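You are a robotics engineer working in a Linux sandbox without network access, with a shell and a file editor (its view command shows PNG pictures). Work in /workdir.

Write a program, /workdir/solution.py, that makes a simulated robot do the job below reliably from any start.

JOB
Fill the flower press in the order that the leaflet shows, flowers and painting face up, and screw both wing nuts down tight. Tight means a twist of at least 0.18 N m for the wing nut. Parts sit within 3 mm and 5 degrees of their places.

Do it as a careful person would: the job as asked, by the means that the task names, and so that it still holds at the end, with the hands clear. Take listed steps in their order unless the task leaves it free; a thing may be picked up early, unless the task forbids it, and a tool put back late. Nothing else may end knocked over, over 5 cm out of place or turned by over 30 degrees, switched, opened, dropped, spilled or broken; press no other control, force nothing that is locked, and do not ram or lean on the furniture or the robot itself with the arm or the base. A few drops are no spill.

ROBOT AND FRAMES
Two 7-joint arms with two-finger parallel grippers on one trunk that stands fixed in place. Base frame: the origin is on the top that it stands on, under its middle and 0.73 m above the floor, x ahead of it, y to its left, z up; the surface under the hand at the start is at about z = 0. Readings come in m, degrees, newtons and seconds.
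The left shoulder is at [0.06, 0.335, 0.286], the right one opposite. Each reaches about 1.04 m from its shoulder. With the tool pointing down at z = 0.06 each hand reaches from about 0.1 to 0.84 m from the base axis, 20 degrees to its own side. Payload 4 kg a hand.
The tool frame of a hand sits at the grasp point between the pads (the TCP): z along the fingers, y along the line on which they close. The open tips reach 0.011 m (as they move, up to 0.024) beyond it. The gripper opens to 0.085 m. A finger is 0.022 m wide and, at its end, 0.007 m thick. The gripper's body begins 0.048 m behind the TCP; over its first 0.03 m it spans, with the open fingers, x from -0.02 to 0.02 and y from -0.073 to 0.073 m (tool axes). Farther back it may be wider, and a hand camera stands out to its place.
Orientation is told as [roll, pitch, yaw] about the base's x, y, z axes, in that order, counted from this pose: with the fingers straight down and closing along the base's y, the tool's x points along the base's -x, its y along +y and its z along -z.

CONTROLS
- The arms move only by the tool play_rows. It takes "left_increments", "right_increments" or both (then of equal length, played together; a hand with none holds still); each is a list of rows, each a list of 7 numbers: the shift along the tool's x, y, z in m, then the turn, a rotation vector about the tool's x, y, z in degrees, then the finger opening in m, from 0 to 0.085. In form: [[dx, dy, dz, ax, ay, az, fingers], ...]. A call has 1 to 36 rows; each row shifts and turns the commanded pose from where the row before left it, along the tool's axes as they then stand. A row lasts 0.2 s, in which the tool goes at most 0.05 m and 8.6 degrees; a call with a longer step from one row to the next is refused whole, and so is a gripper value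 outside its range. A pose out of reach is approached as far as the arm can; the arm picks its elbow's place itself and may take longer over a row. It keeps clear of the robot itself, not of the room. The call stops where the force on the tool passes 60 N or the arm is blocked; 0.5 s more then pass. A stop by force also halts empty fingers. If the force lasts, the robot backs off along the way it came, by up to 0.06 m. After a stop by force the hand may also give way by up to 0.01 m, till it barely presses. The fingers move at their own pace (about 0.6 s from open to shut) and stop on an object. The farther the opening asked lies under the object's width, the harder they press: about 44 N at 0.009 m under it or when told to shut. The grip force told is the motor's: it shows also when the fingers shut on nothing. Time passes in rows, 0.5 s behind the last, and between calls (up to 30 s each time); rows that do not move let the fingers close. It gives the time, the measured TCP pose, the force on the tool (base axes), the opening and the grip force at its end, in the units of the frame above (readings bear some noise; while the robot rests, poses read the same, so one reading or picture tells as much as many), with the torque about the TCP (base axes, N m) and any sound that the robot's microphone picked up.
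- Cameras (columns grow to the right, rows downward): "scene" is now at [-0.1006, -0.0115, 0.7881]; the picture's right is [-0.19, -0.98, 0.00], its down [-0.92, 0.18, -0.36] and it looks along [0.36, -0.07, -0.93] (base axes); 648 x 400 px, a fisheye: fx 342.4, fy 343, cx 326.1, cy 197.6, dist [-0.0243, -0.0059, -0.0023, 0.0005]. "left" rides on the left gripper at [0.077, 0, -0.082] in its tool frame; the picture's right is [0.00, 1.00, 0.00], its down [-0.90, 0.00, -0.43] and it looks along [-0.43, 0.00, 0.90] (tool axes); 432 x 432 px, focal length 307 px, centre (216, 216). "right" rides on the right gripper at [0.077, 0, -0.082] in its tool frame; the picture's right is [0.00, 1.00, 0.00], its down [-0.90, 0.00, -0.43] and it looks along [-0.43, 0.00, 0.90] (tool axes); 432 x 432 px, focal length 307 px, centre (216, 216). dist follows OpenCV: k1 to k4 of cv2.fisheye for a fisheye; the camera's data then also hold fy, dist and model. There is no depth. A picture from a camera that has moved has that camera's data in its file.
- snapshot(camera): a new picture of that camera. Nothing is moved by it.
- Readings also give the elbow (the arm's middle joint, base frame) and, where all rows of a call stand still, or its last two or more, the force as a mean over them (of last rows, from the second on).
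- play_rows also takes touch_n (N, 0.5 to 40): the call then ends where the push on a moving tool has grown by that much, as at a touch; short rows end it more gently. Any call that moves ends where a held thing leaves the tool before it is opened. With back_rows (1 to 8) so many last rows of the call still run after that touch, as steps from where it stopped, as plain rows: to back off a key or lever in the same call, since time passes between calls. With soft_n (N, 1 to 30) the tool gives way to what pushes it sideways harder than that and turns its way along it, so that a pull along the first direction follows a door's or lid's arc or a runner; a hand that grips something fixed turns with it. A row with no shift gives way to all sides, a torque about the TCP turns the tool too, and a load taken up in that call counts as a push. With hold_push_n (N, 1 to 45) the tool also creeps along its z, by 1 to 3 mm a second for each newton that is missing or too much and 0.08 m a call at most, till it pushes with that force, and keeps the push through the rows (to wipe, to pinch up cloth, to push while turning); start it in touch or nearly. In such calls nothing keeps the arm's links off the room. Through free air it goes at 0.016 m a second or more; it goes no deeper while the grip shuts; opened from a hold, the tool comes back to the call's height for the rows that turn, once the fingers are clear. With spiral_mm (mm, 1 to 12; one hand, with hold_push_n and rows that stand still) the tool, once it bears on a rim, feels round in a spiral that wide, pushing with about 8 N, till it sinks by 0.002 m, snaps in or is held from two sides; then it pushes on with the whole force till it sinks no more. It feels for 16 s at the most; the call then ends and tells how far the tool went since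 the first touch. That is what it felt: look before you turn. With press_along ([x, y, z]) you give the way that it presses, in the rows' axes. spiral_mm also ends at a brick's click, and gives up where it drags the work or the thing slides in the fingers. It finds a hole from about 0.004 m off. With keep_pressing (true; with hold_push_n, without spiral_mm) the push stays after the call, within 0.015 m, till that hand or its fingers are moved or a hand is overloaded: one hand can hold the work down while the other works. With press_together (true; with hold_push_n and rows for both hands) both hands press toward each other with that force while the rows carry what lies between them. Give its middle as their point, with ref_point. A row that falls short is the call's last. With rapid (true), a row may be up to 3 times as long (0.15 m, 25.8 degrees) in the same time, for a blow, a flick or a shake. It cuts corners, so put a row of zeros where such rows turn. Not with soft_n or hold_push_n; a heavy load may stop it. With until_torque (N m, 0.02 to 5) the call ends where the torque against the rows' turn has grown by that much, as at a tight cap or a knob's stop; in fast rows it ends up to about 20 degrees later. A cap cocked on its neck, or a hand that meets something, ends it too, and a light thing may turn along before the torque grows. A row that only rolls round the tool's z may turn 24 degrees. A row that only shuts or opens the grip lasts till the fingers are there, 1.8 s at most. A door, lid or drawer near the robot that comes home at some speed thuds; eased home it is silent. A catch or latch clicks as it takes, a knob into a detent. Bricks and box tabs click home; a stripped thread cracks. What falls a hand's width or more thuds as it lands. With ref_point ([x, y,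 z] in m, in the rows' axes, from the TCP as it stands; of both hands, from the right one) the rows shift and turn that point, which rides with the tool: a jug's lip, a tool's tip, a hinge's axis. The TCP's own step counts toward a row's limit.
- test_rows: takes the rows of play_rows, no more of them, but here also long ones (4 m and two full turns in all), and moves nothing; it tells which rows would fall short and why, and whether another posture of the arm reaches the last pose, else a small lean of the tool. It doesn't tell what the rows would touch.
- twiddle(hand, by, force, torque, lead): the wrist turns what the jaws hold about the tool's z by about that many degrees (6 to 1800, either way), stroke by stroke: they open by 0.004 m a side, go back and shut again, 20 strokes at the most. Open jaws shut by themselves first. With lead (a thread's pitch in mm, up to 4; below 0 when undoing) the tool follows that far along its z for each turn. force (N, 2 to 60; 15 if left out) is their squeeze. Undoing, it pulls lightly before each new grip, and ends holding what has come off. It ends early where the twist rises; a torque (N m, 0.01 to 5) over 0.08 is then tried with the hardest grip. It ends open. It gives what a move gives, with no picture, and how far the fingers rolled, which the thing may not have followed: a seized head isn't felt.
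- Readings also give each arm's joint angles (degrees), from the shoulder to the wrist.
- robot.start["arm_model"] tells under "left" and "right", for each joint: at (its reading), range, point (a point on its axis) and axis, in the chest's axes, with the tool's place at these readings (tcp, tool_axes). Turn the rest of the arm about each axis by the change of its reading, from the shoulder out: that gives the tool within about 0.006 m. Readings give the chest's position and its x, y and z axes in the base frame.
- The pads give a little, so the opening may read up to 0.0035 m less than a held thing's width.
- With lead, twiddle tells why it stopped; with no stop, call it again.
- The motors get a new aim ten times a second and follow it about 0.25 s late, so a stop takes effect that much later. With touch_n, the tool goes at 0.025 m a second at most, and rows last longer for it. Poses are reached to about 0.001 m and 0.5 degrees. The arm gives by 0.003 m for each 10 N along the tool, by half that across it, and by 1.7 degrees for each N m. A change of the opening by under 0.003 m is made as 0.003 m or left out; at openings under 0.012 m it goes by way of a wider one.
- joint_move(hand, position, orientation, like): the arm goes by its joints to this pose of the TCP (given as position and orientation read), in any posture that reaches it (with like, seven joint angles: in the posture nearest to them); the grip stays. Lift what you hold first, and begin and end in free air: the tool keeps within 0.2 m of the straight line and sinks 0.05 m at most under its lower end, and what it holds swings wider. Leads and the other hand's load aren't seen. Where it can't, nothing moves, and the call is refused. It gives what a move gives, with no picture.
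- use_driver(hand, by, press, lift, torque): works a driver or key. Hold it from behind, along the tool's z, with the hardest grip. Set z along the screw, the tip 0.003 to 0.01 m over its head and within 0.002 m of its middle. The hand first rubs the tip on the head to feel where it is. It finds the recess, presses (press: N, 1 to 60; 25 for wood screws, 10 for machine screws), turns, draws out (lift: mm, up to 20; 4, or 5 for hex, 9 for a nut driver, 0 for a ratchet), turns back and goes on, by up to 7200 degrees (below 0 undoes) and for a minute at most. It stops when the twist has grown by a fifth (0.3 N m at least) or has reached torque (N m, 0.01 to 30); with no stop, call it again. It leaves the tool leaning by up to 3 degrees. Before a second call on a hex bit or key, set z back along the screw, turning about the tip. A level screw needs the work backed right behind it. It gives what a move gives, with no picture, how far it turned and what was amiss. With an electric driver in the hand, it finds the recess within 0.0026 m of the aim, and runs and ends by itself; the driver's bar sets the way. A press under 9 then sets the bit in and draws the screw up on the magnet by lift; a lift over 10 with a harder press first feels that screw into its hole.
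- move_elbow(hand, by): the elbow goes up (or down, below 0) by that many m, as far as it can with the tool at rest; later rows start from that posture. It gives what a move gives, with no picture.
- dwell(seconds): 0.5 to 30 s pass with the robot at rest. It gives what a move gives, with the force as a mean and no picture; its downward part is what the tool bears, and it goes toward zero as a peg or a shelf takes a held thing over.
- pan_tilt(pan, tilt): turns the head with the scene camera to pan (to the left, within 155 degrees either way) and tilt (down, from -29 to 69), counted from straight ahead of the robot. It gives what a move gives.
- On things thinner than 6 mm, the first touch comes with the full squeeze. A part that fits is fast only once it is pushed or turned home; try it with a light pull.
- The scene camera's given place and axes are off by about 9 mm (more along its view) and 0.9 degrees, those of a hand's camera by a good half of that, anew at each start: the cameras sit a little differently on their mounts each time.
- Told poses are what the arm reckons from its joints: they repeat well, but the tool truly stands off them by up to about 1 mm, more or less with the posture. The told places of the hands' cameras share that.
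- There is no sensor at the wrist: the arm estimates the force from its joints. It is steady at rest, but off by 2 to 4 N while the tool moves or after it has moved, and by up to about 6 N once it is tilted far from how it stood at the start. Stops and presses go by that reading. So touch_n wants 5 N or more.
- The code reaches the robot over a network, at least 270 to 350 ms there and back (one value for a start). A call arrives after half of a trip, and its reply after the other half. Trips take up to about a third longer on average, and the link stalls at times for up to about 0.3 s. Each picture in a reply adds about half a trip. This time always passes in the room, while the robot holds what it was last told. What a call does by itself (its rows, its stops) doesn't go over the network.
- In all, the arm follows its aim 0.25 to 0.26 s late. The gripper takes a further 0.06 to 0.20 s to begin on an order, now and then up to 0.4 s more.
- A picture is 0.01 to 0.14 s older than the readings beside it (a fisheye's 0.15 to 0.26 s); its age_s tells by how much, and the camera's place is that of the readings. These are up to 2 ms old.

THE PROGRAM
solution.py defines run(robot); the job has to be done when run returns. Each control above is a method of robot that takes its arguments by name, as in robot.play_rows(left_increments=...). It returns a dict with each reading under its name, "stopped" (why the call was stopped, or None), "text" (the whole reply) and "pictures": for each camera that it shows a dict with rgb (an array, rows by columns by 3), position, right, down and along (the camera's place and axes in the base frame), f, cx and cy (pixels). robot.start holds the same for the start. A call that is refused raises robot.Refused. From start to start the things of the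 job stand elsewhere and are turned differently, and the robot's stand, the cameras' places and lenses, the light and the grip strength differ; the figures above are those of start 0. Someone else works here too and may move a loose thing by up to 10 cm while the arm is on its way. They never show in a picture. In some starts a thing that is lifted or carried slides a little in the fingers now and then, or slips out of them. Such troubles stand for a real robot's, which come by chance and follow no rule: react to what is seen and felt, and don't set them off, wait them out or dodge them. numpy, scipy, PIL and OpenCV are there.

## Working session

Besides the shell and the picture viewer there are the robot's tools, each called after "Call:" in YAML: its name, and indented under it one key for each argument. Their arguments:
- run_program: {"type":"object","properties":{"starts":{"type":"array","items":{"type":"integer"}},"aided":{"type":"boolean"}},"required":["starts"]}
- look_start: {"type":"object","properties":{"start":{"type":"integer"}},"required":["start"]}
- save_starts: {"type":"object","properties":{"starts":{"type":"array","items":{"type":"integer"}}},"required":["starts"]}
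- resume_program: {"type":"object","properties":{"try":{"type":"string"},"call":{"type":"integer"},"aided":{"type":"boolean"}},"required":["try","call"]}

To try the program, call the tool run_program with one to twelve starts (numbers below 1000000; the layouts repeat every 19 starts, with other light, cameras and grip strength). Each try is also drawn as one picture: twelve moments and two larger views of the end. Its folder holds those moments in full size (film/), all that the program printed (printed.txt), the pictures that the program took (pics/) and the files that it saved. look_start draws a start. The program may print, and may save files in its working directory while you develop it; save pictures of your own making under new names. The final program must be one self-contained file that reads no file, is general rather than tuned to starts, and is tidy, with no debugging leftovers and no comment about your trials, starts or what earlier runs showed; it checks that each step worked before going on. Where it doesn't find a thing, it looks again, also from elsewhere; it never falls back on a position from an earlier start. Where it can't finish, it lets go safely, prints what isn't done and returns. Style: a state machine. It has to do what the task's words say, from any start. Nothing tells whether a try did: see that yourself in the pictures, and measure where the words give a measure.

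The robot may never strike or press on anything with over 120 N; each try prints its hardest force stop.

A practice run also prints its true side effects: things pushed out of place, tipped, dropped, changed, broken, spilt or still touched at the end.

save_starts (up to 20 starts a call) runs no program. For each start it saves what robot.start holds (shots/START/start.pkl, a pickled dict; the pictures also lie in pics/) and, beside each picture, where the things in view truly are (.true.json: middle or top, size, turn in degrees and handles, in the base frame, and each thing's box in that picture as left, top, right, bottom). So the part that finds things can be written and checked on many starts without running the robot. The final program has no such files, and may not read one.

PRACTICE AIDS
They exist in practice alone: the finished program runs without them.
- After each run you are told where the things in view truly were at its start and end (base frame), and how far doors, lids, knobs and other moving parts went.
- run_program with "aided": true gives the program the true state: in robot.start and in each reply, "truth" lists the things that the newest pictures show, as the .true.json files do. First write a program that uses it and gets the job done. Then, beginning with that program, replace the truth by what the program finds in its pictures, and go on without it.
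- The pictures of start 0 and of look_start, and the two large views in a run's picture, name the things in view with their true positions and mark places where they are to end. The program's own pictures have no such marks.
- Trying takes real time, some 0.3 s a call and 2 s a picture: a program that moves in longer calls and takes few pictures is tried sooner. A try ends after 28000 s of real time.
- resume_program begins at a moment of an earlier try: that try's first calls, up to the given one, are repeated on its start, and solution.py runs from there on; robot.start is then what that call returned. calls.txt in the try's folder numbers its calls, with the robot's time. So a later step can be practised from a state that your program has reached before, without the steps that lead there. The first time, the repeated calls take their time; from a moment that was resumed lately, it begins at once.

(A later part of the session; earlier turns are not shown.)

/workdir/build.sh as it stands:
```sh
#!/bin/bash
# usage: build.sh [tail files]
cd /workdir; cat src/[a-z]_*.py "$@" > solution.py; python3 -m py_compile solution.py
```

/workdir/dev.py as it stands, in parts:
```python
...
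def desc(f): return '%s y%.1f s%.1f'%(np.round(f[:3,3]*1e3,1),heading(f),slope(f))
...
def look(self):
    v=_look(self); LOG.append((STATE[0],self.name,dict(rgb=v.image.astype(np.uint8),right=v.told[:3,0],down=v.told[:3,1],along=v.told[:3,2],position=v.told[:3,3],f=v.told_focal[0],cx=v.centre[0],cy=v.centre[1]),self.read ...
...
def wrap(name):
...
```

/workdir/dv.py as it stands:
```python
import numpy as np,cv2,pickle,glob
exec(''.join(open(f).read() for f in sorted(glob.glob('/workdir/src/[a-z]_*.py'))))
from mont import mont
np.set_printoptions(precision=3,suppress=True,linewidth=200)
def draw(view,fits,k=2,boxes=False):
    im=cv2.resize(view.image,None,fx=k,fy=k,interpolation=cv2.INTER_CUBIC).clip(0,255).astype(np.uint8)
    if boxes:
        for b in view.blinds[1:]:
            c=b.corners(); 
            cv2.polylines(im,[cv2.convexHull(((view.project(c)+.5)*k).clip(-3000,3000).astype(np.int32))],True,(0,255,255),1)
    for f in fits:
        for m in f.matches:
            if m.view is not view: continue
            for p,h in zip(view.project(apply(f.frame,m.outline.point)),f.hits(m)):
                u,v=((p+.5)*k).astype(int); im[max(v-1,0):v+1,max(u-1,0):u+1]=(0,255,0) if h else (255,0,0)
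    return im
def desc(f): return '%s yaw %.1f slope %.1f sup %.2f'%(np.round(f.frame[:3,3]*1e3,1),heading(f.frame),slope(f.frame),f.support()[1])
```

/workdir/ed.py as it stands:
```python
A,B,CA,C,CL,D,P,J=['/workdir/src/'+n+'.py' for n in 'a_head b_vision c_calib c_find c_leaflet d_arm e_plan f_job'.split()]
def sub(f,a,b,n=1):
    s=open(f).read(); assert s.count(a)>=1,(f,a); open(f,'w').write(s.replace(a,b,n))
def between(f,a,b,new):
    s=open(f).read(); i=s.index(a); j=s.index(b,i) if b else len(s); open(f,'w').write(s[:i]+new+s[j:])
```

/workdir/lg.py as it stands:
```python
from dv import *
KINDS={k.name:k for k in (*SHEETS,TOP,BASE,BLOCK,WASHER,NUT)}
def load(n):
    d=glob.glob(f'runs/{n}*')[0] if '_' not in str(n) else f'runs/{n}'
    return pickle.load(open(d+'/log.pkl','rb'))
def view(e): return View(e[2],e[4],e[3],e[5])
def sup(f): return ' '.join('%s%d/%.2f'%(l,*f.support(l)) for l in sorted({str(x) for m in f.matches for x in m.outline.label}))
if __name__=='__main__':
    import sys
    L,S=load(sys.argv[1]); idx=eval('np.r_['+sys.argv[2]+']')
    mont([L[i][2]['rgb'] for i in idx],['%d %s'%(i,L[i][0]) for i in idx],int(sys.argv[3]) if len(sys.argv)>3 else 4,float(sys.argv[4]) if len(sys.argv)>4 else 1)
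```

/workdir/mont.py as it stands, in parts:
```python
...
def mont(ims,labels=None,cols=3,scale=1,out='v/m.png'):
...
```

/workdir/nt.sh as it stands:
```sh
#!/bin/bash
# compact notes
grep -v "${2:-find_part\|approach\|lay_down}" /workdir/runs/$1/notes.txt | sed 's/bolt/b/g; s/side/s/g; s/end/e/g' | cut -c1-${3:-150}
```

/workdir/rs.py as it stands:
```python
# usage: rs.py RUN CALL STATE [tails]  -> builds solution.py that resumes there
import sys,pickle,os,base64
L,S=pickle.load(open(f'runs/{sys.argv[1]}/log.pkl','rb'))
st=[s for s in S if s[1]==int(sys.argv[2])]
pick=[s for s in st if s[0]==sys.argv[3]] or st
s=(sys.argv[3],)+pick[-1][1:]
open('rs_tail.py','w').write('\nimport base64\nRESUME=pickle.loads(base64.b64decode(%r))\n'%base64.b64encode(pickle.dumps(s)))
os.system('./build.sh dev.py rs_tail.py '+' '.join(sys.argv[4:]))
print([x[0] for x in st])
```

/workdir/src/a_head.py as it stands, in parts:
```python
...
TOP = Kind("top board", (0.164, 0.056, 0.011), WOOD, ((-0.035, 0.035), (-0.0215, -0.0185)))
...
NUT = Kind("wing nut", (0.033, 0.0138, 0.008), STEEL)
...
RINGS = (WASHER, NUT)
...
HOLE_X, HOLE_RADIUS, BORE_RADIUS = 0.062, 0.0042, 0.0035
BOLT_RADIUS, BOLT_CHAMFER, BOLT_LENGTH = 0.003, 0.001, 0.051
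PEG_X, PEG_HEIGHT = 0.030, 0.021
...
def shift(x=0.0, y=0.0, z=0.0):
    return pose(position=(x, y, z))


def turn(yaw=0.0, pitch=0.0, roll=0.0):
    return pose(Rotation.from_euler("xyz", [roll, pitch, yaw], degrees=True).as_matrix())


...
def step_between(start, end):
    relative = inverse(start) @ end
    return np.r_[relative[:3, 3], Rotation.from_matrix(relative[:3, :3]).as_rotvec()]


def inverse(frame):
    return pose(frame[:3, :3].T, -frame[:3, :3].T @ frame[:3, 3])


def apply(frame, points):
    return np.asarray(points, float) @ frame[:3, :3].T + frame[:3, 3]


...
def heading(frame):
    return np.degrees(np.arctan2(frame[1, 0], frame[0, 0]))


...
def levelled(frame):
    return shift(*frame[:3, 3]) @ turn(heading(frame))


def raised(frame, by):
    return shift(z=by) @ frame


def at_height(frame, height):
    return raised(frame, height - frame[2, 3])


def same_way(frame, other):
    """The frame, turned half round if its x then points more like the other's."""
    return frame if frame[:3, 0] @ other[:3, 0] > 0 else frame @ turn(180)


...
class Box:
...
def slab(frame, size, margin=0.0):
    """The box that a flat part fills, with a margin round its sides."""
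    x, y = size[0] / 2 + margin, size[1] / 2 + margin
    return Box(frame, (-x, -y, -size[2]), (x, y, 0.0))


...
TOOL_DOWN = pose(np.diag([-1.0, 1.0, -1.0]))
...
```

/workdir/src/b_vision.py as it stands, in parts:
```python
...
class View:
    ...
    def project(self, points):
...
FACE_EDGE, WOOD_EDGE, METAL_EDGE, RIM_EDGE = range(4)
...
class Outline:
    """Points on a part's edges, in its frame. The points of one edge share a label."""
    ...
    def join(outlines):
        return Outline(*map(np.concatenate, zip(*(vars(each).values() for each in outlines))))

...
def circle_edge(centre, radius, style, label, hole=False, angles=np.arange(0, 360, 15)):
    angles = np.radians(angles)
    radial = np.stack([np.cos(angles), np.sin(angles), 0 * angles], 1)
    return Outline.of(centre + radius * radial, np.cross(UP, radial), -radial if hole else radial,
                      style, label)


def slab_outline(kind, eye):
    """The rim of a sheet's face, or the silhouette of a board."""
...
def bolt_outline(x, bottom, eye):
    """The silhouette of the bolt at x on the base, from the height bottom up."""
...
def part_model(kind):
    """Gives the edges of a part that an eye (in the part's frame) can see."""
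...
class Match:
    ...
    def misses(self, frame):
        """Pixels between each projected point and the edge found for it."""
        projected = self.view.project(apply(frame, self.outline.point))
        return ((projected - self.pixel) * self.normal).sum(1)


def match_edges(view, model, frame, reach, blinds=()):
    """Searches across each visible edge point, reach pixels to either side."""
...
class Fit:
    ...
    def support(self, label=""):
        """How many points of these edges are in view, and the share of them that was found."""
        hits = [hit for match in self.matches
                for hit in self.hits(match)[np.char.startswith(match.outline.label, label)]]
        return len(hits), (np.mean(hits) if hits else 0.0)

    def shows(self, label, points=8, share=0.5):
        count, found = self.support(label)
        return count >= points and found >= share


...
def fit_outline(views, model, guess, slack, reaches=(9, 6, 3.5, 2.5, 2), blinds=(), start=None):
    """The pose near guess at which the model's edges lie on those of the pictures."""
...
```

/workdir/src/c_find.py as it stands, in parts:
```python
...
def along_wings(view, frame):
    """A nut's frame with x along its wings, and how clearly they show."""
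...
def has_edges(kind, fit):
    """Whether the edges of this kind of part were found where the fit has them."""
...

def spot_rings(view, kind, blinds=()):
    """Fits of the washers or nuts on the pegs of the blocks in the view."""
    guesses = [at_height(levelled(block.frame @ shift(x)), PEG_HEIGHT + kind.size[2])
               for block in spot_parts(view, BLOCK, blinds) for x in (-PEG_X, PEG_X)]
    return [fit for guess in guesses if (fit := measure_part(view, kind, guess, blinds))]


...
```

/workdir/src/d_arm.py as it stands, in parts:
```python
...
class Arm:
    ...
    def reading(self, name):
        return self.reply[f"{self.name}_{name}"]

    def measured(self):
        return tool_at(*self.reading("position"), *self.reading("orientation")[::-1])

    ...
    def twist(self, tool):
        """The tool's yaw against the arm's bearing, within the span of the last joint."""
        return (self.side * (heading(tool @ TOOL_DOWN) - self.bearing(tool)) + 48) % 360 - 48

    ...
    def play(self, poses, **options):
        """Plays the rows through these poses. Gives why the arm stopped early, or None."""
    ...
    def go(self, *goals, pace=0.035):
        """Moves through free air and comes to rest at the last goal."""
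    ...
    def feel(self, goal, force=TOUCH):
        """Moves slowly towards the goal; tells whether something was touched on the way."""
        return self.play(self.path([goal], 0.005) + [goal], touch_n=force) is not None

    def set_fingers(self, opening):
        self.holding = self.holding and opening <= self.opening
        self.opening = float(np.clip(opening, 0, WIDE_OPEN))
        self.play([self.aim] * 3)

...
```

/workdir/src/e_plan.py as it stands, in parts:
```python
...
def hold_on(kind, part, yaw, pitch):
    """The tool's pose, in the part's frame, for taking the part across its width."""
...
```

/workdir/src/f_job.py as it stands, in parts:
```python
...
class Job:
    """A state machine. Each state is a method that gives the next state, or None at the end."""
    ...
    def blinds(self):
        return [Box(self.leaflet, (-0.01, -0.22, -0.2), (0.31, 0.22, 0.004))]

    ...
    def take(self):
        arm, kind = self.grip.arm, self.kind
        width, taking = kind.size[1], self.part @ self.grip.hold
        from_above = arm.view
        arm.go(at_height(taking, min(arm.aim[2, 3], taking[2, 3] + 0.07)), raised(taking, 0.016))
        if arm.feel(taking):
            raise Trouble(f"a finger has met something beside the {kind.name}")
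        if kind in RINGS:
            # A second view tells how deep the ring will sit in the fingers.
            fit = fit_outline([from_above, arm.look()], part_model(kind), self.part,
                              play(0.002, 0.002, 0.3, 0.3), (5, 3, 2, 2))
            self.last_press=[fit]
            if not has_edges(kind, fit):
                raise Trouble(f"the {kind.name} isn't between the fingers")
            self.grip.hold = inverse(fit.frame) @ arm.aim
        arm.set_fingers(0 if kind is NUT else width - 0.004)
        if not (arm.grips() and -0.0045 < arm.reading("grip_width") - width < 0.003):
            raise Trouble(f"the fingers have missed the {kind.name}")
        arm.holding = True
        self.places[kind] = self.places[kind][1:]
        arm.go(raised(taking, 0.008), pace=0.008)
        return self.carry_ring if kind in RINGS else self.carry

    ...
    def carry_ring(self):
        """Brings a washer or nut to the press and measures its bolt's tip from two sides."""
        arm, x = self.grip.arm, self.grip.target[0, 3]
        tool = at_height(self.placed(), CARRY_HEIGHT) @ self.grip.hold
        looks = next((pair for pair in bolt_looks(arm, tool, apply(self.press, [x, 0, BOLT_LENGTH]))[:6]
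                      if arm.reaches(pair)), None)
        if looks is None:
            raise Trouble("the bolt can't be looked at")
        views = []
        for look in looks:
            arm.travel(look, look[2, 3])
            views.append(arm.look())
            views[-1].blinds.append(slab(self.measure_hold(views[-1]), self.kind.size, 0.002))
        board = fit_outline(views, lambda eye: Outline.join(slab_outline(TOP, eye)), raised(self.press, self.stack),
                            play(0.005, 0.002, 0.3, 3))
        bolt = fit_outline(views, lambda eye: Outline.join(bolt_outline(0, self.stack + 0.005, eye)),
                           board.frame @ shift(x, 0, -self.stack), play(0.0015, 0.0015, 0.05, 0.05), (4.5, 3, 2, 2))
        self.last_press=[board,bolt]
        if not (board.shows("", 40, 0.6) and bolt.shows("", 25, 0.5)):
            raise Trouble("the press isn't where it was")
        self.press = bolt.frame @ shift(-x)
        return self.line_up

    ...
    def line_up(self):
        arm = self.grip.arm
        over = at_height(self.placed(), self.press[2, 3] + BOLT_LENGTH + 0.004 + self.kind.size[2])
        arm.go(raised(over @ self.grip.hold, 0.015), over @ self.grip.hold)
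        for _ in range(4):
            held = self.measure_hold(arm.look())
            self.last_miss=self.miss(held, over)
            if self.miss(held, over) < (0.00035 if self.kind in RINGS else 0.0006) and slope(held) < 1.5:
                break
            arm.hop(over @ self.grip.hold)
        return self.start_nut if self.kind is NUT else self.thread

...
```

```bash
cd /workdir; ./nt.sh 014_start8 zzz 250; cat > t20.py <<'E'
from lg import *
import sys
L,S=load(sys.argv[1])
ims=[];lab=[]
for i,x in enumerate(L):
    v=view(x); e=x[6]
    if x[0] not in ('take','carry_ring','line_up','thread','start_nut') or e['steps'][0] not in ('washer','wing nut'): continue
    k=KINDS[e['steps'][0]]
    f=fit_outline([v],part_model(k),v.tool@inverse(e['grip'][1]),play(0.002, 0.0003, 1, .3), (5,3,2,2))
    print(i,x[0],desc(f),sup(f),(inverse(v.tool)@f.frame)[:3,3]*1e3)
    pr=[s for s in S if s[1]>0 and s[0]=='line_up' and len(s[2]['steps'])==len(e['steps'])]
    pr=pr[0][2]['press'] if pr else e['press']; bx=e['grip'][2][0,3]
    if x[0]=='carry_ring':
        p=Fit(pr,[match_edges(v,lambda eye:Outline.join(bolt_outline(bx,.044,eye)),pr,2)]); im=draw(v,[p],6); cs=[apply(pr,[bx,0,.051])]
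        u,w=(v.project(cs[0])*6).astype(int); ims.append(np.pad(im,((200,200),(200,200),(0,0)))[w+50:w+350,u+50:u+350]); lab.append('%d bolt'%i)
    im=draw(v,[f],5); u,w=(v.project(f.frame[:3,3])*5).astype(int); ims.append(im[w-150:w+150,u-150:u+150]); lab.append('%d %s'%(i,x[0]))
mont(ims[-18:],lab[-18:],6,1)
E
python3 t20.py 014_start8
```

```text
513 c296 find_part [2:4] 
521 c298 plan [4:4] washer [436.4 166.7  23.1] y109.0 s0.0 left pitch 16 cost 0.7
525 c300 approach [4:5] 
533 c305 take [5:6] w 0.0229 f 17.5 [434.6 165.7  23.5] y109.0 s0.0 bore48/0.90 rim72/1.00
539 c310 carry_ring [6:8] [278.8 -12.   14.7] y9.9 s0.1 hold [ 6.3 -0.9 20.1] y-179.3 s17.0 | [278.9 -12.8  54.2] y9.9 s0.1 e+34/1.00 e-12/1.00 s+73/1.00 s-71/1.00 || [339.8  -1.3  14.8] y9.9 s0.1 b+38/0.71
542 c312 line_up [8:9] miss 0.23
544 c314 thread [9:10] moved [0.   0.12 0.07] [-0.05 -0.32 -0.  ]
549 c317 lay_down [10:10] 
549 c318 check_layer [10:11] ?AttributeError("'Job' object has no attribute 'last_check'")
552 c321 find_part [11:12] 
561 c324 plan [12:12] washer [ 480.  -261.8   23. ] y72.3 s0.0 right pitch 16 cost 0.8
567 c326 approach [12:13] 
576 c331 take [13:14] w 0.0211 f 17.4 [ 482.6 -261.7   23.5] y72.3 s0.0 bore48/0.83 rim72/0.86
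585 c336 carry_ring [14:16] [280.7 -12.3  14.9] y10.0 s0.3 hold [ 2.6  5.2 18.3] y-120.1 s15.9 | [280.5 -12.4  54.8] y10.0 s0.3 e+10/1.00 e-34/1.00 s+76/1.00 s-57/1.00 || [219.6 -23.1  14.6] y10.0 s0.3 b+38/0.55
592 c342 line_up [16:19] miss 0.88
592 c342 recover [19:19] 
5 take [434.7 165.6  23.7] yaw 109.0 slope 0.5 sup 0.92 bore24/0.79 rim36/1.00 [ 1.04   0.38  20.092]
6 carry_ring [407.4  22.8 104.6] yaw 70.0 slope 0.3 sup 0.70 bore24/0.54 rim26/0.85 [ 0.904  0.129 20.263]
7 carry_ring [304.   59.8 104.3] yaw 70.0 slope 2.3 sup 0.92 bore24/0.83 rim26/1.00 [ 0.155  0.153 21.077]
8 line_up [339.9  -1.2  72. ] yaw 70.0 slope 0.7 sup 0.83 bore24/0.79 rim28/0.86 [ 0.185  0.203 21.017]
9 thread [339.9  -1.5  65.1] yaw 70.0 slope 1.0 sup 0.90 bore24/1.00 rim28/0.82 [ 0.201  0.33  20.949]
13 take [ 482.3 -261.5   22.8] yaw 72.2 slope 0.3 sup 0.82 bore24/0.71 rim36/0.89 [ 1.021  0.292 20.162]
14 carry_ring [288.5 -23.9 104.6] yaw -110.1 slope 0.3 sup 0.83 bore24/0.83 rim22/0.82 [ 0.375 -0.191 19.177]
15 carry_ring [204.5 -94.2 104.9] yaw -110.0 slope 0.3 sup 0.79 bore24/0.62 rim24/0.96 [ 0.55  -0.404 19.193]
16 line_up [218.9 -23.2  72.2] yaw -110.0 slope 0.5 sup 0.81 bore24/0.67 rim24/0.96 [ 0.371 -0.501 19.187]
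17 line_up [220.1 -22.4  72. ] yaw -110.0 slope 0.2 sup 0.75 bore24/0.67 rim24/0.83 [ 0.268 -0.341 19.2  ]
18 line_up [219.3 -23.2  71.5] yaw -110.0 slope 0.5 sup 0.73 bore24/0.54 rim24/0.92 [ 0.264 -0.447 19.22 ]
```

View /workdir/v/m.png

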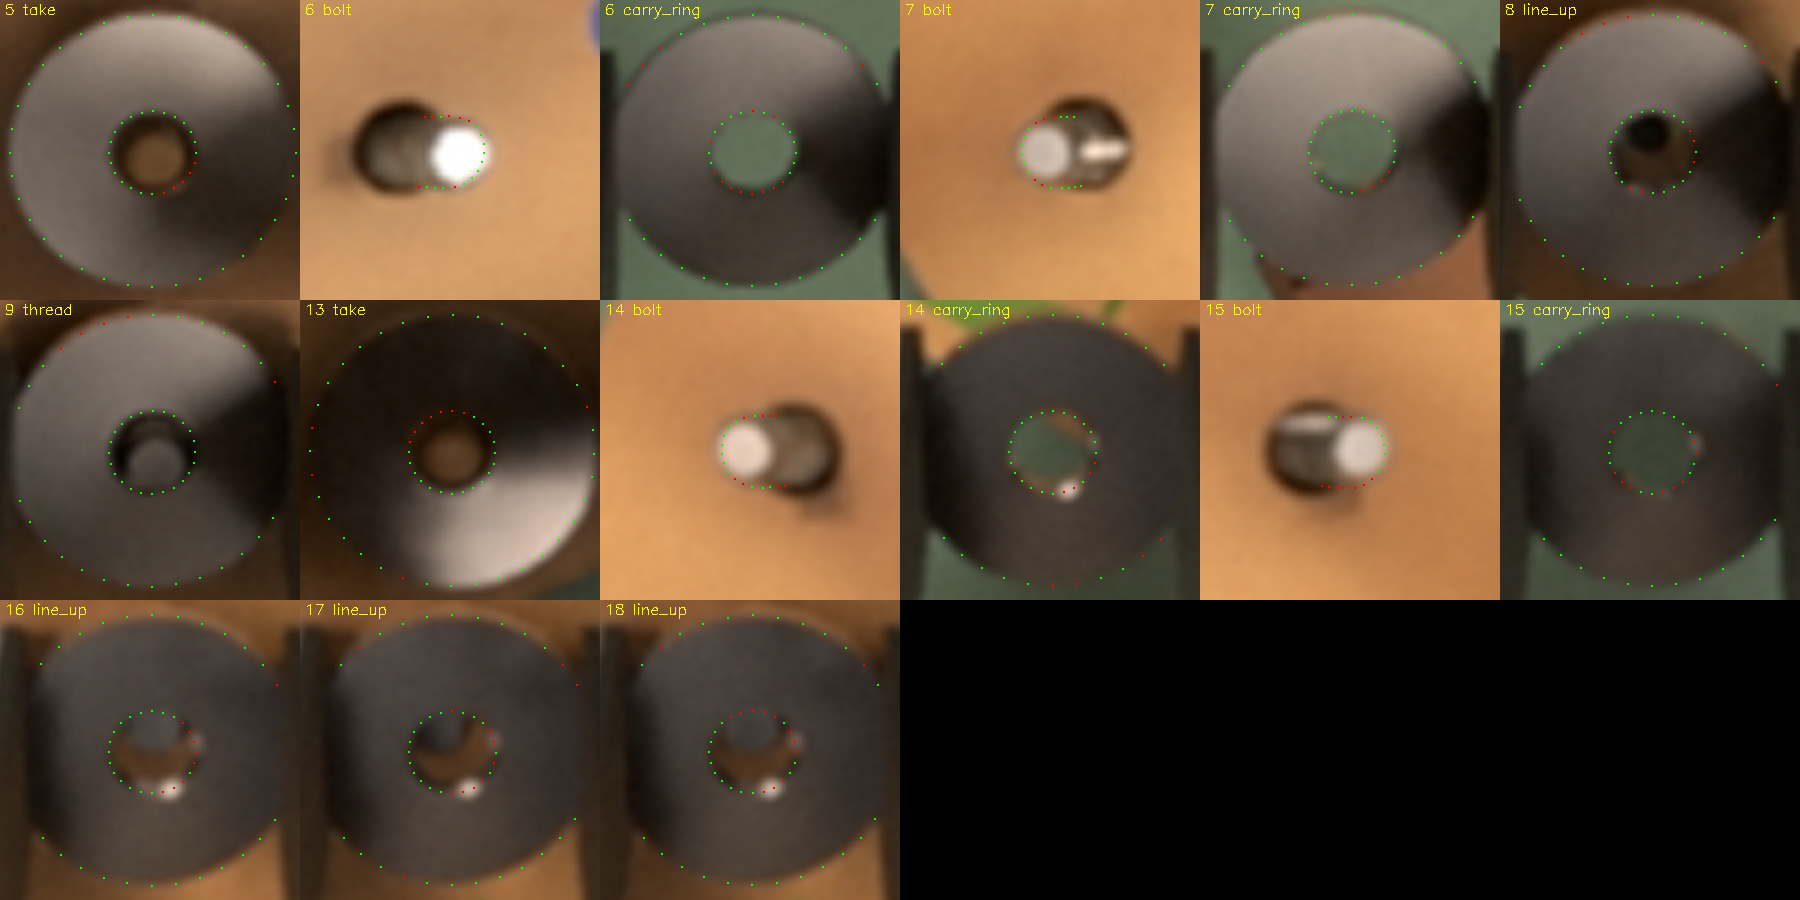

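```bash
cd /workdir; python3 - <<'E'
from ed import *
sub(A,"BOLT_RADIUS, BOLT_CHAMFER, BOLT_LENGTH = 0.003, 0.001, 0.051","BOLT_RADIUS, BOLT_CHAMFER, BOLT_LENGTH = 0.003, 0.00085, 0.051")
sub(C,'''    if kind in RINGS:
        return has_edges(kind, fit)
    return fit.shows("", 40''','''    if kind in RINGS:
        return fit.shows("", 24, 0.55) and fit.shows("rim", 6, 0.4)
    return fit.shows("", 40''')
sub(C,'''def spot_rings''','''def measure_bolt(views, foot, stack):
    """The fit of a bolt that stands near this frame and sticks out of the stack."""
    def model(eye):
        face = circle_edge((0, 0, BOLT_LENGTH), BOLT_RADIUS - BOLT_CHAMFER, FACE_EDGE, "face")
        return Outline.join([face, *bolt_outline(0, stack + 0.006, eye)[:3]])

    fits = [fit_outline(views, model, foot, play(0.002, 0.0015, 0.05, 0.05), (2.5, 2, 2), start=foot @ shift(x, y))
            for x, y in itertools.product((-0.001, 0, 0.001), repeat=2)]
    return max(fits, key=lambda fit: fit.support("face")[1] + fit.support()[1])


def spot_rings''')
between(J,"        bolt = fit_outline(views, lambda eye: Outline.join(bolt_outline","        self.last_press=[board",'''        bolt = measure_bolt(views, board.frame @ shift(x, 0, -self.stack), self.stack)
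''')
sub(J,"(0.00035 if self.kind in RINGS else 0.0006)","(0.00045 if self.kind in RINGS else 0.0006)")
E
cat > t21.py <<'E'
from lg import *
import sys
ims=[];lab=[]
for r in sys.argv[1:]:
  L,S=load(r)
  idx=[i for i,e in enumerate(L) if e[0]=='carry_ring']
  for i in idx[::2]:
    if i+1 not in idx: continue
    vs=[view(x) for x in L[i:i+2]]; e=L[i+1][6]; x=e['grip'][2][0,3]; k=KINDS[e['steps'][0]]
    for v in vs: v.blinds.append(slab(v.tool@inverse(e['grip'][1]),k.size,.002))
    board=fit_outline(vs, lambda eye: Outline.join(slab_outline(TOP, eye)), raised(e['press'], .039),play(0.005, 0.002, 0.3, 3))
    b=measure_bolt(vs,board.frame@shift(x,0,-.039),.039)
    print(r,i,k.name,desc(b),sup(b),step_between(board.frame@shift(x,0,-.039),b.frame)[:3]*1e3,[np.median(m.misses(b.frame)[m.found&(m.outline.label=='face')]).round(2) for m in b.matches])
    for v in vs:
        im=draw(v,[b],6); u,w=(v.project(apply(b.frame,[0,0,.051]))*6).astype(int); ims.append(np.pad(im,((200,200),(200,200),(0,0)))[w+100:w+300,u+100:u+300]); lab.append('%s %d'%(r[:3],i))
mont(ims[:48],lab[:48],8,1)
E
python3 t21.py 014_start8; cat > x4.py <<'E'

def start_nut(self):
    arm=self.grip.arm; out=[]
    def show(tag):
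        r=arm.reply; m=arm.measured()
        print(tag,'t%.1f'%r['time'],np.round(m[:3,3]*1e3,1),'tw%.0f'%arm.twist(m),'F',arm.reading('force'),'M',arm.reading('moment'),arm.reading('grip_width'),arm.reading('finger_force'),r['stopped'] or '')
    show('over'); t=arm.feel(raised(arm.aim,-.010)); show('feel %s'%t); arm.look()
    return None
Job.start_nut=start_nut; wrap('start_nut')
E
python3 rs.py 013_start8 285 find_part x4.py
```

```text
014_start8 6 washer [340.   -1.4  16.1] yaw 9.9 slope 0.1 sup 0.76 bolt+38/0.45 face48/1.00 [0.013 0.712 0.787] [np.float64(-0.01), np.float64(0.22)]
014_start8 14 washer [219.5 -23.   15.7] yaw 10.0 slope 0.3 sup 0.70 bolt+38/0.32 face48/1.00 [-0.042  0.095  0.248] [np.float64(0.35), np.float64(0.43)]
['find_part']
```

Call:
resume_program:
  try: "013_start8"
  call: 285

```text
start 8: the program ran to its end; ended at 631 s after 86 calls; force stops 0; side effects: press nut1 is still touched; picture: runs/015_start8/film.png
truly, at the start (base frame, m): flower press base middle [0.279, -0.013, 0.034], turned 10.0 degrees; daisy blotter middle [0.27, 0.2, 0.018], turned 5.0 degrees; corrugated pad middle [0.32, -0.254, 0.018], turned -3.0 degrees; fern blotter middle [0.256, 0.359, 0.018], turned 5.0 degrees; corrugated pad middle [0.316, -0.334, 0.018], turned -3.0 degrees; pansy blotter middle [0.277, 0.12, 0.018], turned 5.0 degrees; corrugated pad middle [0.311, -0.414, 0.018], turned -3.0 degrees; poppy blotter middle [0.263, 0.28, 0.018], turned 5.0 degrees; corrugated pad middle [0.306, -0.494, 0.018], turned -3.0 degrees; painted top board middle [0.435, -0.064, 0.006], turned 97.0 degrees; steel washer middle [0.435, 0.166, 0.022], turned 109.0 degrees; steel washer middle [0.481, -0.262, 0.022], turned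 72.0 degrees; wing nut middle [0.416, 0.223, 0.03], turned 109.0 degrees; wing nut middle [0.463, -0.319, 0.03], turned 72.0 degrees; peg block middle [0.426, 0.194, 0.013], turned -71.0 degrees; peg block middle [0.472, -0.291, 0.013], turned -108.0 degrees
truly, at the end (base frame, m): flower press base middle [0.279, -0.012, 0.034], turned 10.0 degrees; corrugated pad middle [0.279, -0.012, 0.028], turned -170.0 degrees; corrugated pad middle [0.279, -0.012, 0.021], turned -170.0 degrees; painted top board middle [0.28, -0.013, 0.049], turned 10.0 degrees; steel washer middle [0.341, -0.001, 0.055], turned 70.0 degrees; steel washer middle [0.218, -0.024, 0.055], turned -117.0 degrees; wing nut middle [0.34, -0.001, 0.072], turned 160.0 degrees; peg block middle [0.426, 0.194, 0.013], turned -71.0 degrees; leaflet middle [0.596, 0.022, 0.133], turned -88.0 degrees; drying rest middle [0.267, 0.24, 0.008], turned -85.0 degrees; peg block middle [0.472, -0.291, 0.013], turned -108.0 degrees; teal painting smock middle [0.499, 0.783, 0.024], its own corners (two of the hem, then the upper outer ends) [[0.512, 0.879, 0.005], [0.587, 0.697, 0.003], [0.523, 0.74, 0.008], [0.444, 0.778, 0.003]], the middle of its top edge [0.564, 0.807, 0.001], 20% lying open; drying rest middle [0.313, -0.374, 0.008], turned -93.0 degrees
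over t628.3 [340.9  -0.2  96.8] tw70 F [0.1, 1.9, 1.6] M [-0.22, -0.04, 0.13] 0.0137 30.5 
feel True t630.5 [340.2  -0.3  89.2] tw70 F [-0.3, 1.8, 1.2] M [-0.25, -0.15, 0.14] 0.0137 30.6 stopped in row 3 (right hand): the force on the tool changed by as much as was asked; the commanded pose now lies on the row's line, as far along as the tool got
```

```bash
cd /workdir; ./nt.sh 015_start8 'find_part\|approach\|lay_down\|check' 250; python3 t21.py 015_start8; cp v/m.png v/m2.png; python3 t20.py 015_start8 | tail -7; tail -22 runs/015_start8/replies.txt | grep -v '^left'
```

```text
524 c300 plan [4:4] washer [436.4 166.7  23.1] y108.6 s0.0 left pitch 16 cost 0.7
536 c307 take [5:6] w 0.0229 f 17.5 [434.8 165.7  23.8] y108.6 s0.0 bore48/0.94 rim72/1.00
542 c312 carry_ring [6:8] [278.5 -12.   15.7] y9.8 s0.1 hold [ 6.4 -0.1 19. ] y-179.9 s15.7 | [278.8 -12.7  53.9] y9.8 s0.1 e+34/1.00 e-12/1.00 s+74/1.00 s-73/1.00 || [339.6  -1.4  15.6] y9.8 s0.1 b+38/0.50 face48/1.00
547 c316 line_up [8:10] miss 0.19
549 c318 thread [10:11] moved [ 0.04 -0.1   0.05] [ 0.13 -0.25 -0.  ]
565 c327 plan [13:13] washer [ 480. -262.   23.] y72.3 s0.0 right pitch 16 cost 0.8
579 c334 take [14:15] w 0.0211 f 18.0 [ 482.8 -261.7   23.2] y72.3 s0.0 bore48/0.85 rim72/0.92
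588 c339 carry_ring [15:17] [280.1 -11.8  16.5] y10.1 s0.2 hold [ 2.8  6.  19.1] y-120.1 s15.0 | [280.4 -12.1  54.8] y10.1 s0.2 e+10/1.00 e-34/1.00 s+76/1.00 s-57/1.00 || [219.1 -22.7  16.5] y10.1 s0.2 b+38/0.21 face48/1.00
593 c343 line_up [17:19] miss 0.11
595 c345 thread [19:20] moved [-0.01 -0.07 -0.03] [-0.22 -0.    0.  ]
605 c353 plan [22:22] wing nut [ 464.9 -319.9   29. ] y72.6 s0.0 right pitch 0 cost 1.1
616 c360 take [23:24] w 0.0137 f 30.7 [ 463.8 -319.    29.5] y72.6 s0.0 bore43/1.00 rim60/1.00
623 c365 carry_ring [24:26] [279.9 -12.   16.2] y10.0 s0.3 hold [ 0.3 -0.1 17.8] y-0.0 s0.2 | [280.2 -12.8  54.4] y10.0 s0.3 e+34/1.00 s+21/1.00 s-33/1.00 || [341.   -1.2  16.1] y10.0 s0.3 b+38/0.87 face48/0.83
628 c369 line_up [26:28] miss 0.08
630 c371 start_nut [28:29] 
015_start8 6 washer [339.6  -1.4  15.6] yaw 9.8 slope 0.1 sup 0.78 bolt+38/0.50 face48/1.00 [-0.1    0.747  0.797] [np.float64(-0.08), np.float64(0.22)]
015_start8 15 washer [219.1 -22.7  16.5] yaw 10.1 slope 0.2 sup 0.65 bolt+38/0.21 face48/1.00 [-0.283  0.246  0.66 ] [np.float64(0.33), np.float64(0.14)]
015_start8 24 wing nut [341.   -1.2  16.1] yaw 10.0 slope 0.3 sup 0.85 bolt+38/0.87 face48/0.83 [-0.114  0.596  0.765] [np.float64(0.65), np.float64(0.56)]
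19 thread [219.  -22.6  67. ] yaw -109.9 slope 0.6 sup 0.81 bore24/0.75 rim24/0.88 [ 1.292 -0.486 20.307]
23 take [ 463.5 -319.4   28.8] yaw 72.6 slope 0.4 sup 1.00 bore19/1.00 rim29/1.00 [-1.093 -0.269 18.543]
24 carry_ring [396.2 -78.7 104.7] yaw 159.6 slope 0.2 sup 0.72 bore19/0.63 rim20/0.80 [-0.441 -0.035 17.839]
25 carry_ring [431.3  25.5 105.1] yaw 160.5 slope 0.3 sup 0.68 bore19/0.53 rim18/0.83 [-0.359 -0.129 17.841]
26 line_up [340.9  -1.8  79.5] yaw 160.0 slope 0.2 sup 0.62 bore19/0.47 rim18/0.78 [-0.321 -0.208 17.821]
27 line_up [341.   -1.3  78.8] yaw 159.9 slope 0.1 sup 0.59 bore19/0.37 rim18/0.83 [-0.357 -0.322 17.801]
28 start_nut [340.4  -1.1  71.5] yaw 159.9 slope 0.1 sup 0.95 bore19/1.00 rim18/0.89 [-0.547 -0.369 17.788]
time: 630.5
right_position: [0.3402, -0.0003, 0.0892]
right_orientation: [0.3, 0.4, -19.9]
right_force: [-0.3, 1.8, 1.2]
right_moment: [-0.25, -0.15, 0.14]
right_grip_width: 0.0137
right_finger_force: 30.6
right_joint angles: [54.6, 32.9, 7.8, 107.1, -7.3, 40.3, 117.6]
right_elbow: [0.197, -0.1462, 0.6382]
right joints allow a turn about the tool's z of: [350.0, -120.0]
chest position: [-0.0, 0.0003, 0.2858]
chest axes: [[1.0, 0.0, 0.0], [0.0, 1.0, 0.0], [0.0, 0.0, 1.0]]
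head pan, tilt: [0.0, 43.9]
stopped in row 3 (right hand): the force on the tool changed by as much as was asked; the commanded pose now lies on the row's line, as far along as the tool got
```

View /workdir/v/m.png

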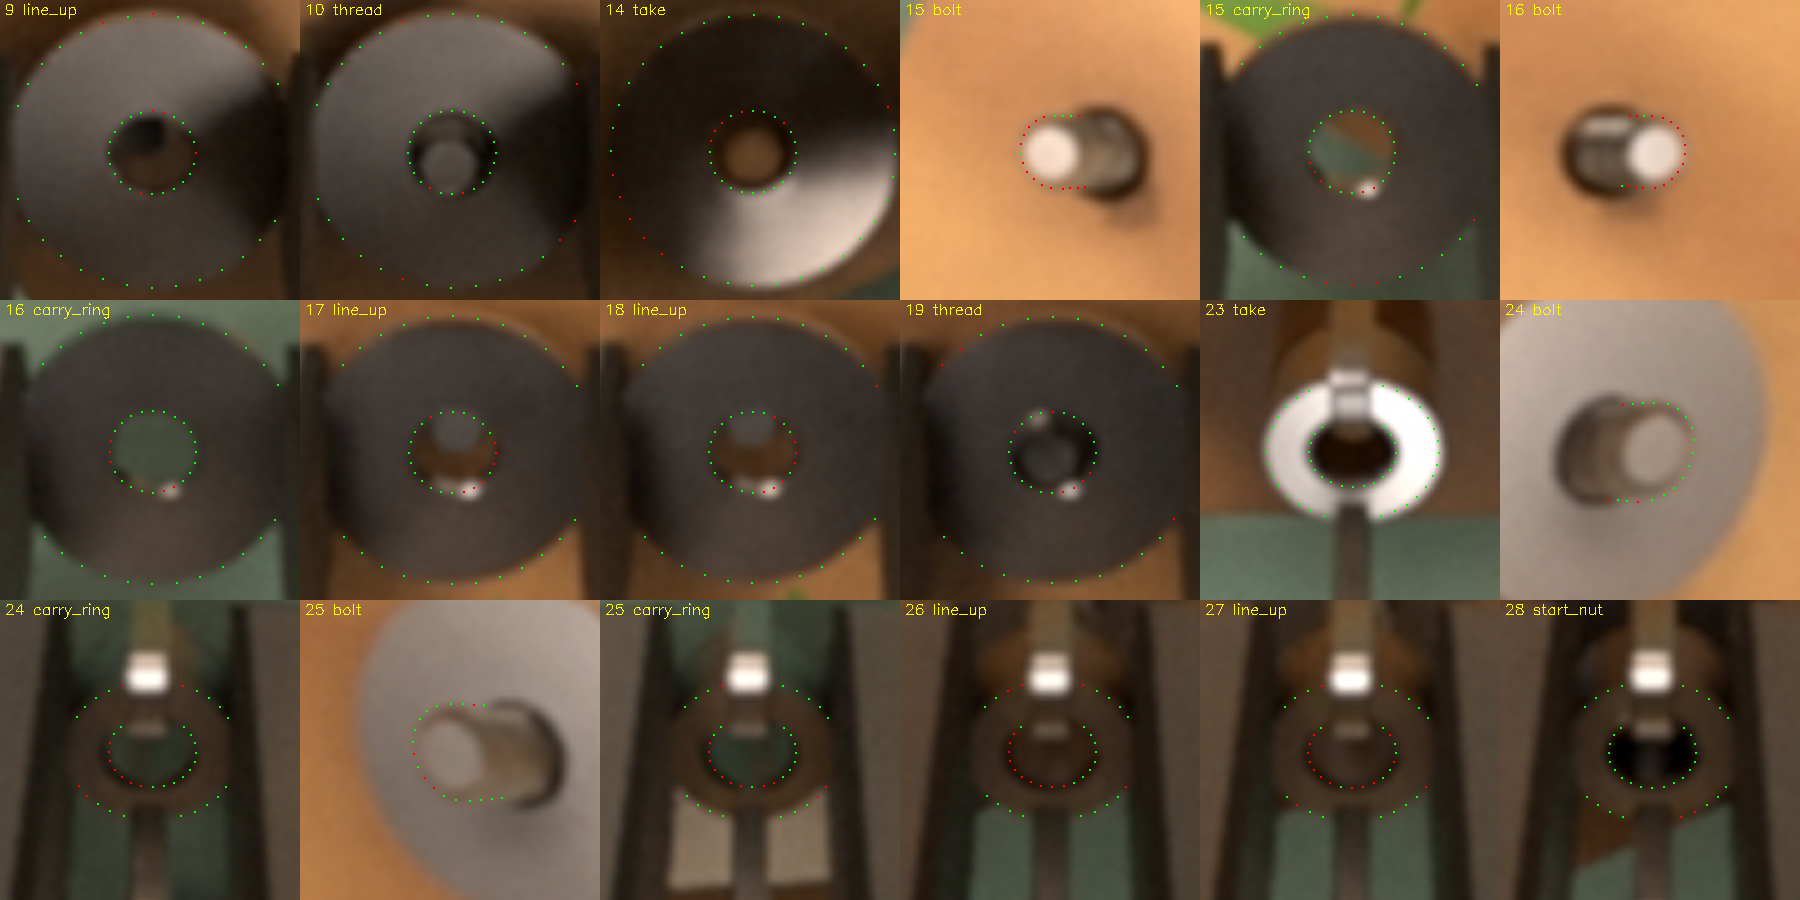

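```bash
cd /workdir; cat > x4.py <<'E'

def start_nut(self):
    arm=self.grip.arm; R=self.robot
    def show(tag):
        r=arm.reply; m=arm.measured()
        ex=[l[:170] for l in r['text'].split('\n') if not l.startswith(('left','right_','right joints','time','chest','head'))]
        print(tag,'t%.1f'%r['time'],np.round(m[:3,3]*1e3,1),'tw%.0f'%arm.twist(m),'F',arm.reading('force'),'Mz',arm.reading('moment')[2],arm.reading('grip_width'),arm.reading('finger_force'),*ex)
    def rows(tag,rs,**k):
        arm.reply=R.play_rows(**{arm.name+'_increments':rs},**k); show(tag)
    T=lambda deg,g,dz=0:[[0,0,dz/8,0,0,deg/8,g]]*8
    S=lambda g,n=1:[[0,0,0,0,0,0,g]]*n
    t=arm.feel(raised(arm.aim,-.010)); show('feel %s'%t)
    rows('turn',T(180,0)+S(0),hold_push_n=6); arm.look()
    rows('pull',[[0,0,-.002,0,0,0,0]]*2+S(0,2),touch_n=6); arm.look()
    rows('settle',S(0,3),hold_push_n=3)
    for i in range(4):
        rows('back',S(.042)+T(-180,.042)+S(.042)); 
        if i<2: arm.look()
        rows('shut',S(0))
        rows('turn',T(180,0)+S(0),hold_push_n=4,until_torque=.15)
    arm.look()
    return None
Job.start_nut=start_nut; wrap('start_nut')
E
python3 rs.py 015_start8 369 start_nut x4.py
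```

```text
['start_nut']
```

Call:
resume_program:
  try: "015_start8"
  call: 369

```text
start 8: the program ran to its end; ended at 693 s after 24 calls; force stops 0; side effects: press nut1 is still touched; picture: runs/016_start8/film.png
truly, at the start (base frame, m): flower press base middle [0.279, -0.013, 0.034], turned 10.0 degrees; daisy blotter middle [0.27, 0.2, 0.018], turned 5.0 degrees; corrugated pad middle [0.32, -0.254, 0.018], turned -3.0 degrees; fern blotter middle [0.256, 0.359, 0.018], turned 5.0 degrees; corrugated pad middle [0.316, -0.334, 0.018], turned -3.0 degrees; pansy blotter middle [0.277, 0.12, 0.018], turned 5.0 degrees; corrugated pad middle [0.311, -0.414, 0.018], turned -3.0 degrees; poppy blotter middle [0.263, 0.28, 0.018], turned 5.0 degrees; corrugated pad middle [0.306, -0.494, 0.018], turned -3.0 degrees; painted top board middle [0.435, -0.064, 0.006], turned 97.0 degrees; steel washer middle [0.435, 0.166, 0.022], turned 109.0 degrees; steel washer middle [0.481, -0.262, 0.022], turned 72.0 degrees; wing nut middle [0.416, 0.223, 0.03], turned 109.0 degrees; wing nut middle [0.463, -0.319, 0.03], turned 72.0 degrees; peg block middle [0.426, 0.194, 0.013], turned -71.0 degrees; peg block middle [0.472, -0.291, 0.013], turned -108.0 degrees
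truly, at the end (base frame, m): flower press base middle [0.279, -0.011, 0.034], turned 10.0 degrees; corrugated pad middle [0.279, -0.01, 0.034], turned -170.0 degrees; pansy blotter middle [0.28, -0.01, 0.031], turned 10.0 degrees; corrugated pad middle [0.279, -0.01, 0.028], turned -170.0 degrees; corrugated pad middle [0.28, -0.01, 0.021], turned -170.0 degrees; painted top board middle [0.28, -0.011, 0.049], turned 10.0 degrees; steel washer middle [0.34, 0.0, 0.055], turned 70.0 degrees; steel washer middle [0.218, -0.022, 0.055], turned -117.0 degrees; wing nut middle [0.34, 0.0, 0.069], turned 66.0 degrees; peg block middle [0.426, 0.194, 0.013], turned -71.0 degrees; leaflet middle [0.596, 0.022, 0.133], turned -88.0 degrees; drying rest middle [0.267, 0.24, 0.008], turned -85.0 degrees; peg block middle [0.472, -0.291, 0.013], turned -108.0 degrees; teal painting smock middle [0.499, 0.783, 0.024], its own corners (two of the hem, then the upper outer ends) [[0.512, 0.879, 0.005], [0.587, 0.697, 0.003], [0.523, 0.74, 0.008], [0.444, 0.778, 0.003]], the middle of its top edge [0.564, 0.807, 0.001], 20% lying open; drying rest middle [0.313, -0.374, 0.008], turned -93.0 degrees
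feel True t632.7 [341.   -0.1  89.1] tw70 F [0.2, 1.2, 2.1] Mz -0.02 0.0137 30.9 stopped in row 3 (right hand): the force on the tool changed by as much as was asked; the commanded pose now lies on the row's line, as far along as the tool got
turn t638.4 [342.9  -0.9  88.2] tw250 F [0.7, -1.2, 5.5] Mz -0.02 0.0137 31.4
pull t640.6 [340.5  -0.2  89.6] tw250 F [0.6, 2.0, -2.8] Mz 0.14 0.0137 30.8
settle t642.6 [341.2   0.2  88.3] tw250 F [-2.5, -0.4, 6.5] Mz 0.08 0.0137 30.7
back t646.8 [341.3  -0.1  85.3] tw69 F [-2.2, 3.0, 1.1] Mz -0.03 0.0425 0.1
shut t648.7 [341.1  -0.3  85.3] tw70 F [-2.2, 1.9, 1.8] Mz 0.03 0.0137 30.7
turn t655.1 [340.7   0.2  84.8] tw167 F [-0.3, 2.5, -0.3] Mz 0.04 0.0137 31.1 stopped in row 5 (right hand): the torque grew by the amount asked; the commanded pose is now the measured one
back t659.5 [341.   0.  85.] tw-14 F [-0.5, 1.7, 1.8] Mz 0.23 0.0425 0.0
shut t661.9 [340.9   0.2  85.2] tw-14 F [-0.8, 2.6, 2.3] Mz 0.17 0.0137 30.6
turn t667.7 [341.7   0.4  84.7] tw167 F [2.1, 3.6, 4.6] Mz 0.11 0.0137 30.4
back t672.2 [341.1   0.4  83.9] tw-14 F [-0.8, 2.9, 1.0] Mz 0.03 0.0425 0.0
shut t673.7 [340.8   0.2  83.8] tw-14 F [0.8, 2.4, 1.3] Mz 0.06 0.0137 31.0
turn t681.1 [340.6   0.1  83.1] tw166 F [0.1, 1.4, 4.6] Mz 0.06 0.0137 30.9
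back t685.6 [340.5   0.   82.6] tw-13 F [0.5, 1.8, 2.4] Mz 0.26 0.0425 0.1
shut t687.0 [340.6   0.4  82.5] tw-14 F [-0.9, 3.6, 1.1] Mz 0.13 0.0137 30.9
turn t692.8 [340.9   0.6  81.8] tw167 F [-1.5, 2.9, 5.6] Mz 0.05 0.0137 30.9
```

```bash
cd /workdir; cat > x5.py <<'E'

def xshow(arm,tag):
    r=arm.reply; m=arm.measured()
    ex=[l[:60] for l in r['text'].split('\n') if not l.startswith(('left','right_','right joints','time','chest','head'))]
    print(tag,'t%.0f'%r['time'],np.round(m[:3,3]*1e3,1),'tw%.1f'%arm.twist(m),'F',arm.reading('force'),'Mz',arm.reading('moment')[2],arm.reading('grip_width'),*ex)
def xroll(arm,deg,sink=0,step=22.5,**k):
    n=int(np.ceil(abs(deg)/step)); a=arm.aim
    poses=[a,a@shift(z=sink)]+[a@shift(z=sink)@turn(deg*i/n) for i in range(1,n+1)]
    arm.reply=arm.robot.play_rows(**{arm.name+'_increments':arm.rows(poses+poses[-1:])},**k)
    arm.aim=arm.measured() if arm.reply['stopped'] else poses[-1]
def xmeasure(self,views,guess):
    nut=fit_outline(views,part_model(NUT),guess,play(.002,.002,.3,.3),(5,3,2,2))
    fr,cl=along_wings(views[-1],nut.frame)
    rim=circle_edge((0,0,0),.0115,FACE_EDGE,'rim',angles=np.arange(0,360,10))
    w=fit_outline(views,lambda eye:rim,at_height(nut.frame,self.press[2,3]+.0405),play(.0006,.0015,.3,.3),(4,2.5,2),[Box(nut.frame,(-.0075,-.0075,-.008),(.0075,.0075,0)),Box(nut.frame,(-.017,-.002,-.008),(.017,.002,.01))])
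    print('  nut',desc(nut.frame),sup(nut),'wing %.0f %.2f'%(heading(fr)-heading(nut.frame),cl),'washer',desc(w.frame),sup(w),'gap %.2f'%(1e3*(nut.frame[2,3]-.008-w.frame[2,3])))
    return fr,nut.frame[2,3]-.008-w.frame[2,3]
def start_nut(self):
    arm=self.grip.arm
    t=arm.feel(raised(arm.aim,-.010)); xshow(arm,'feel %s'%t)
    hold=hold_on(NUT,shift(z=.06),0,0); hold=self.grip.hold
    xroll(arm,180,.0012); xshow(arm,'turn')
    arm.aim=arm.aim
    for i in range(20):
        nut=arm.aim@inverse(hold)
        arm.holding=False; arm.opening=.042; arm.play([arm.aim,raised(arm.aim,.001 if i==0 else 0),raised(arm.aim,.001 if i==0 else 0)])
        v1=arm.look(); xroll(arm,-180); v2=arm.look()
        nut,gap=xmeasure(self,[v1,v2],levelled(raised(nut,.001 if i==0 else 0)))
        if gap<.0011: break
        hold=hold_on(NUT,nut,0,0); nut=same_way(levelled(nut),arm.aim@TOOL_DOWN)
        print('   off',np.round(step_between(arm.aim,nut@hold)[:3]*1e3,1))
        arm.go(nut@hold); arm.set_fingers(0); xroll(arm,180,.0005); xshow(arm,'turn')
    self.part=nut
    return self.tighten
def tighten(self): return None
Job.start_nut=start_nut; wrap('start_nut'); Job.tighten=tighten; wrap('tighten')
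E
python3 rs.py 015_start8 369 start_nut x5.py
```

```text
['start_nut']
```

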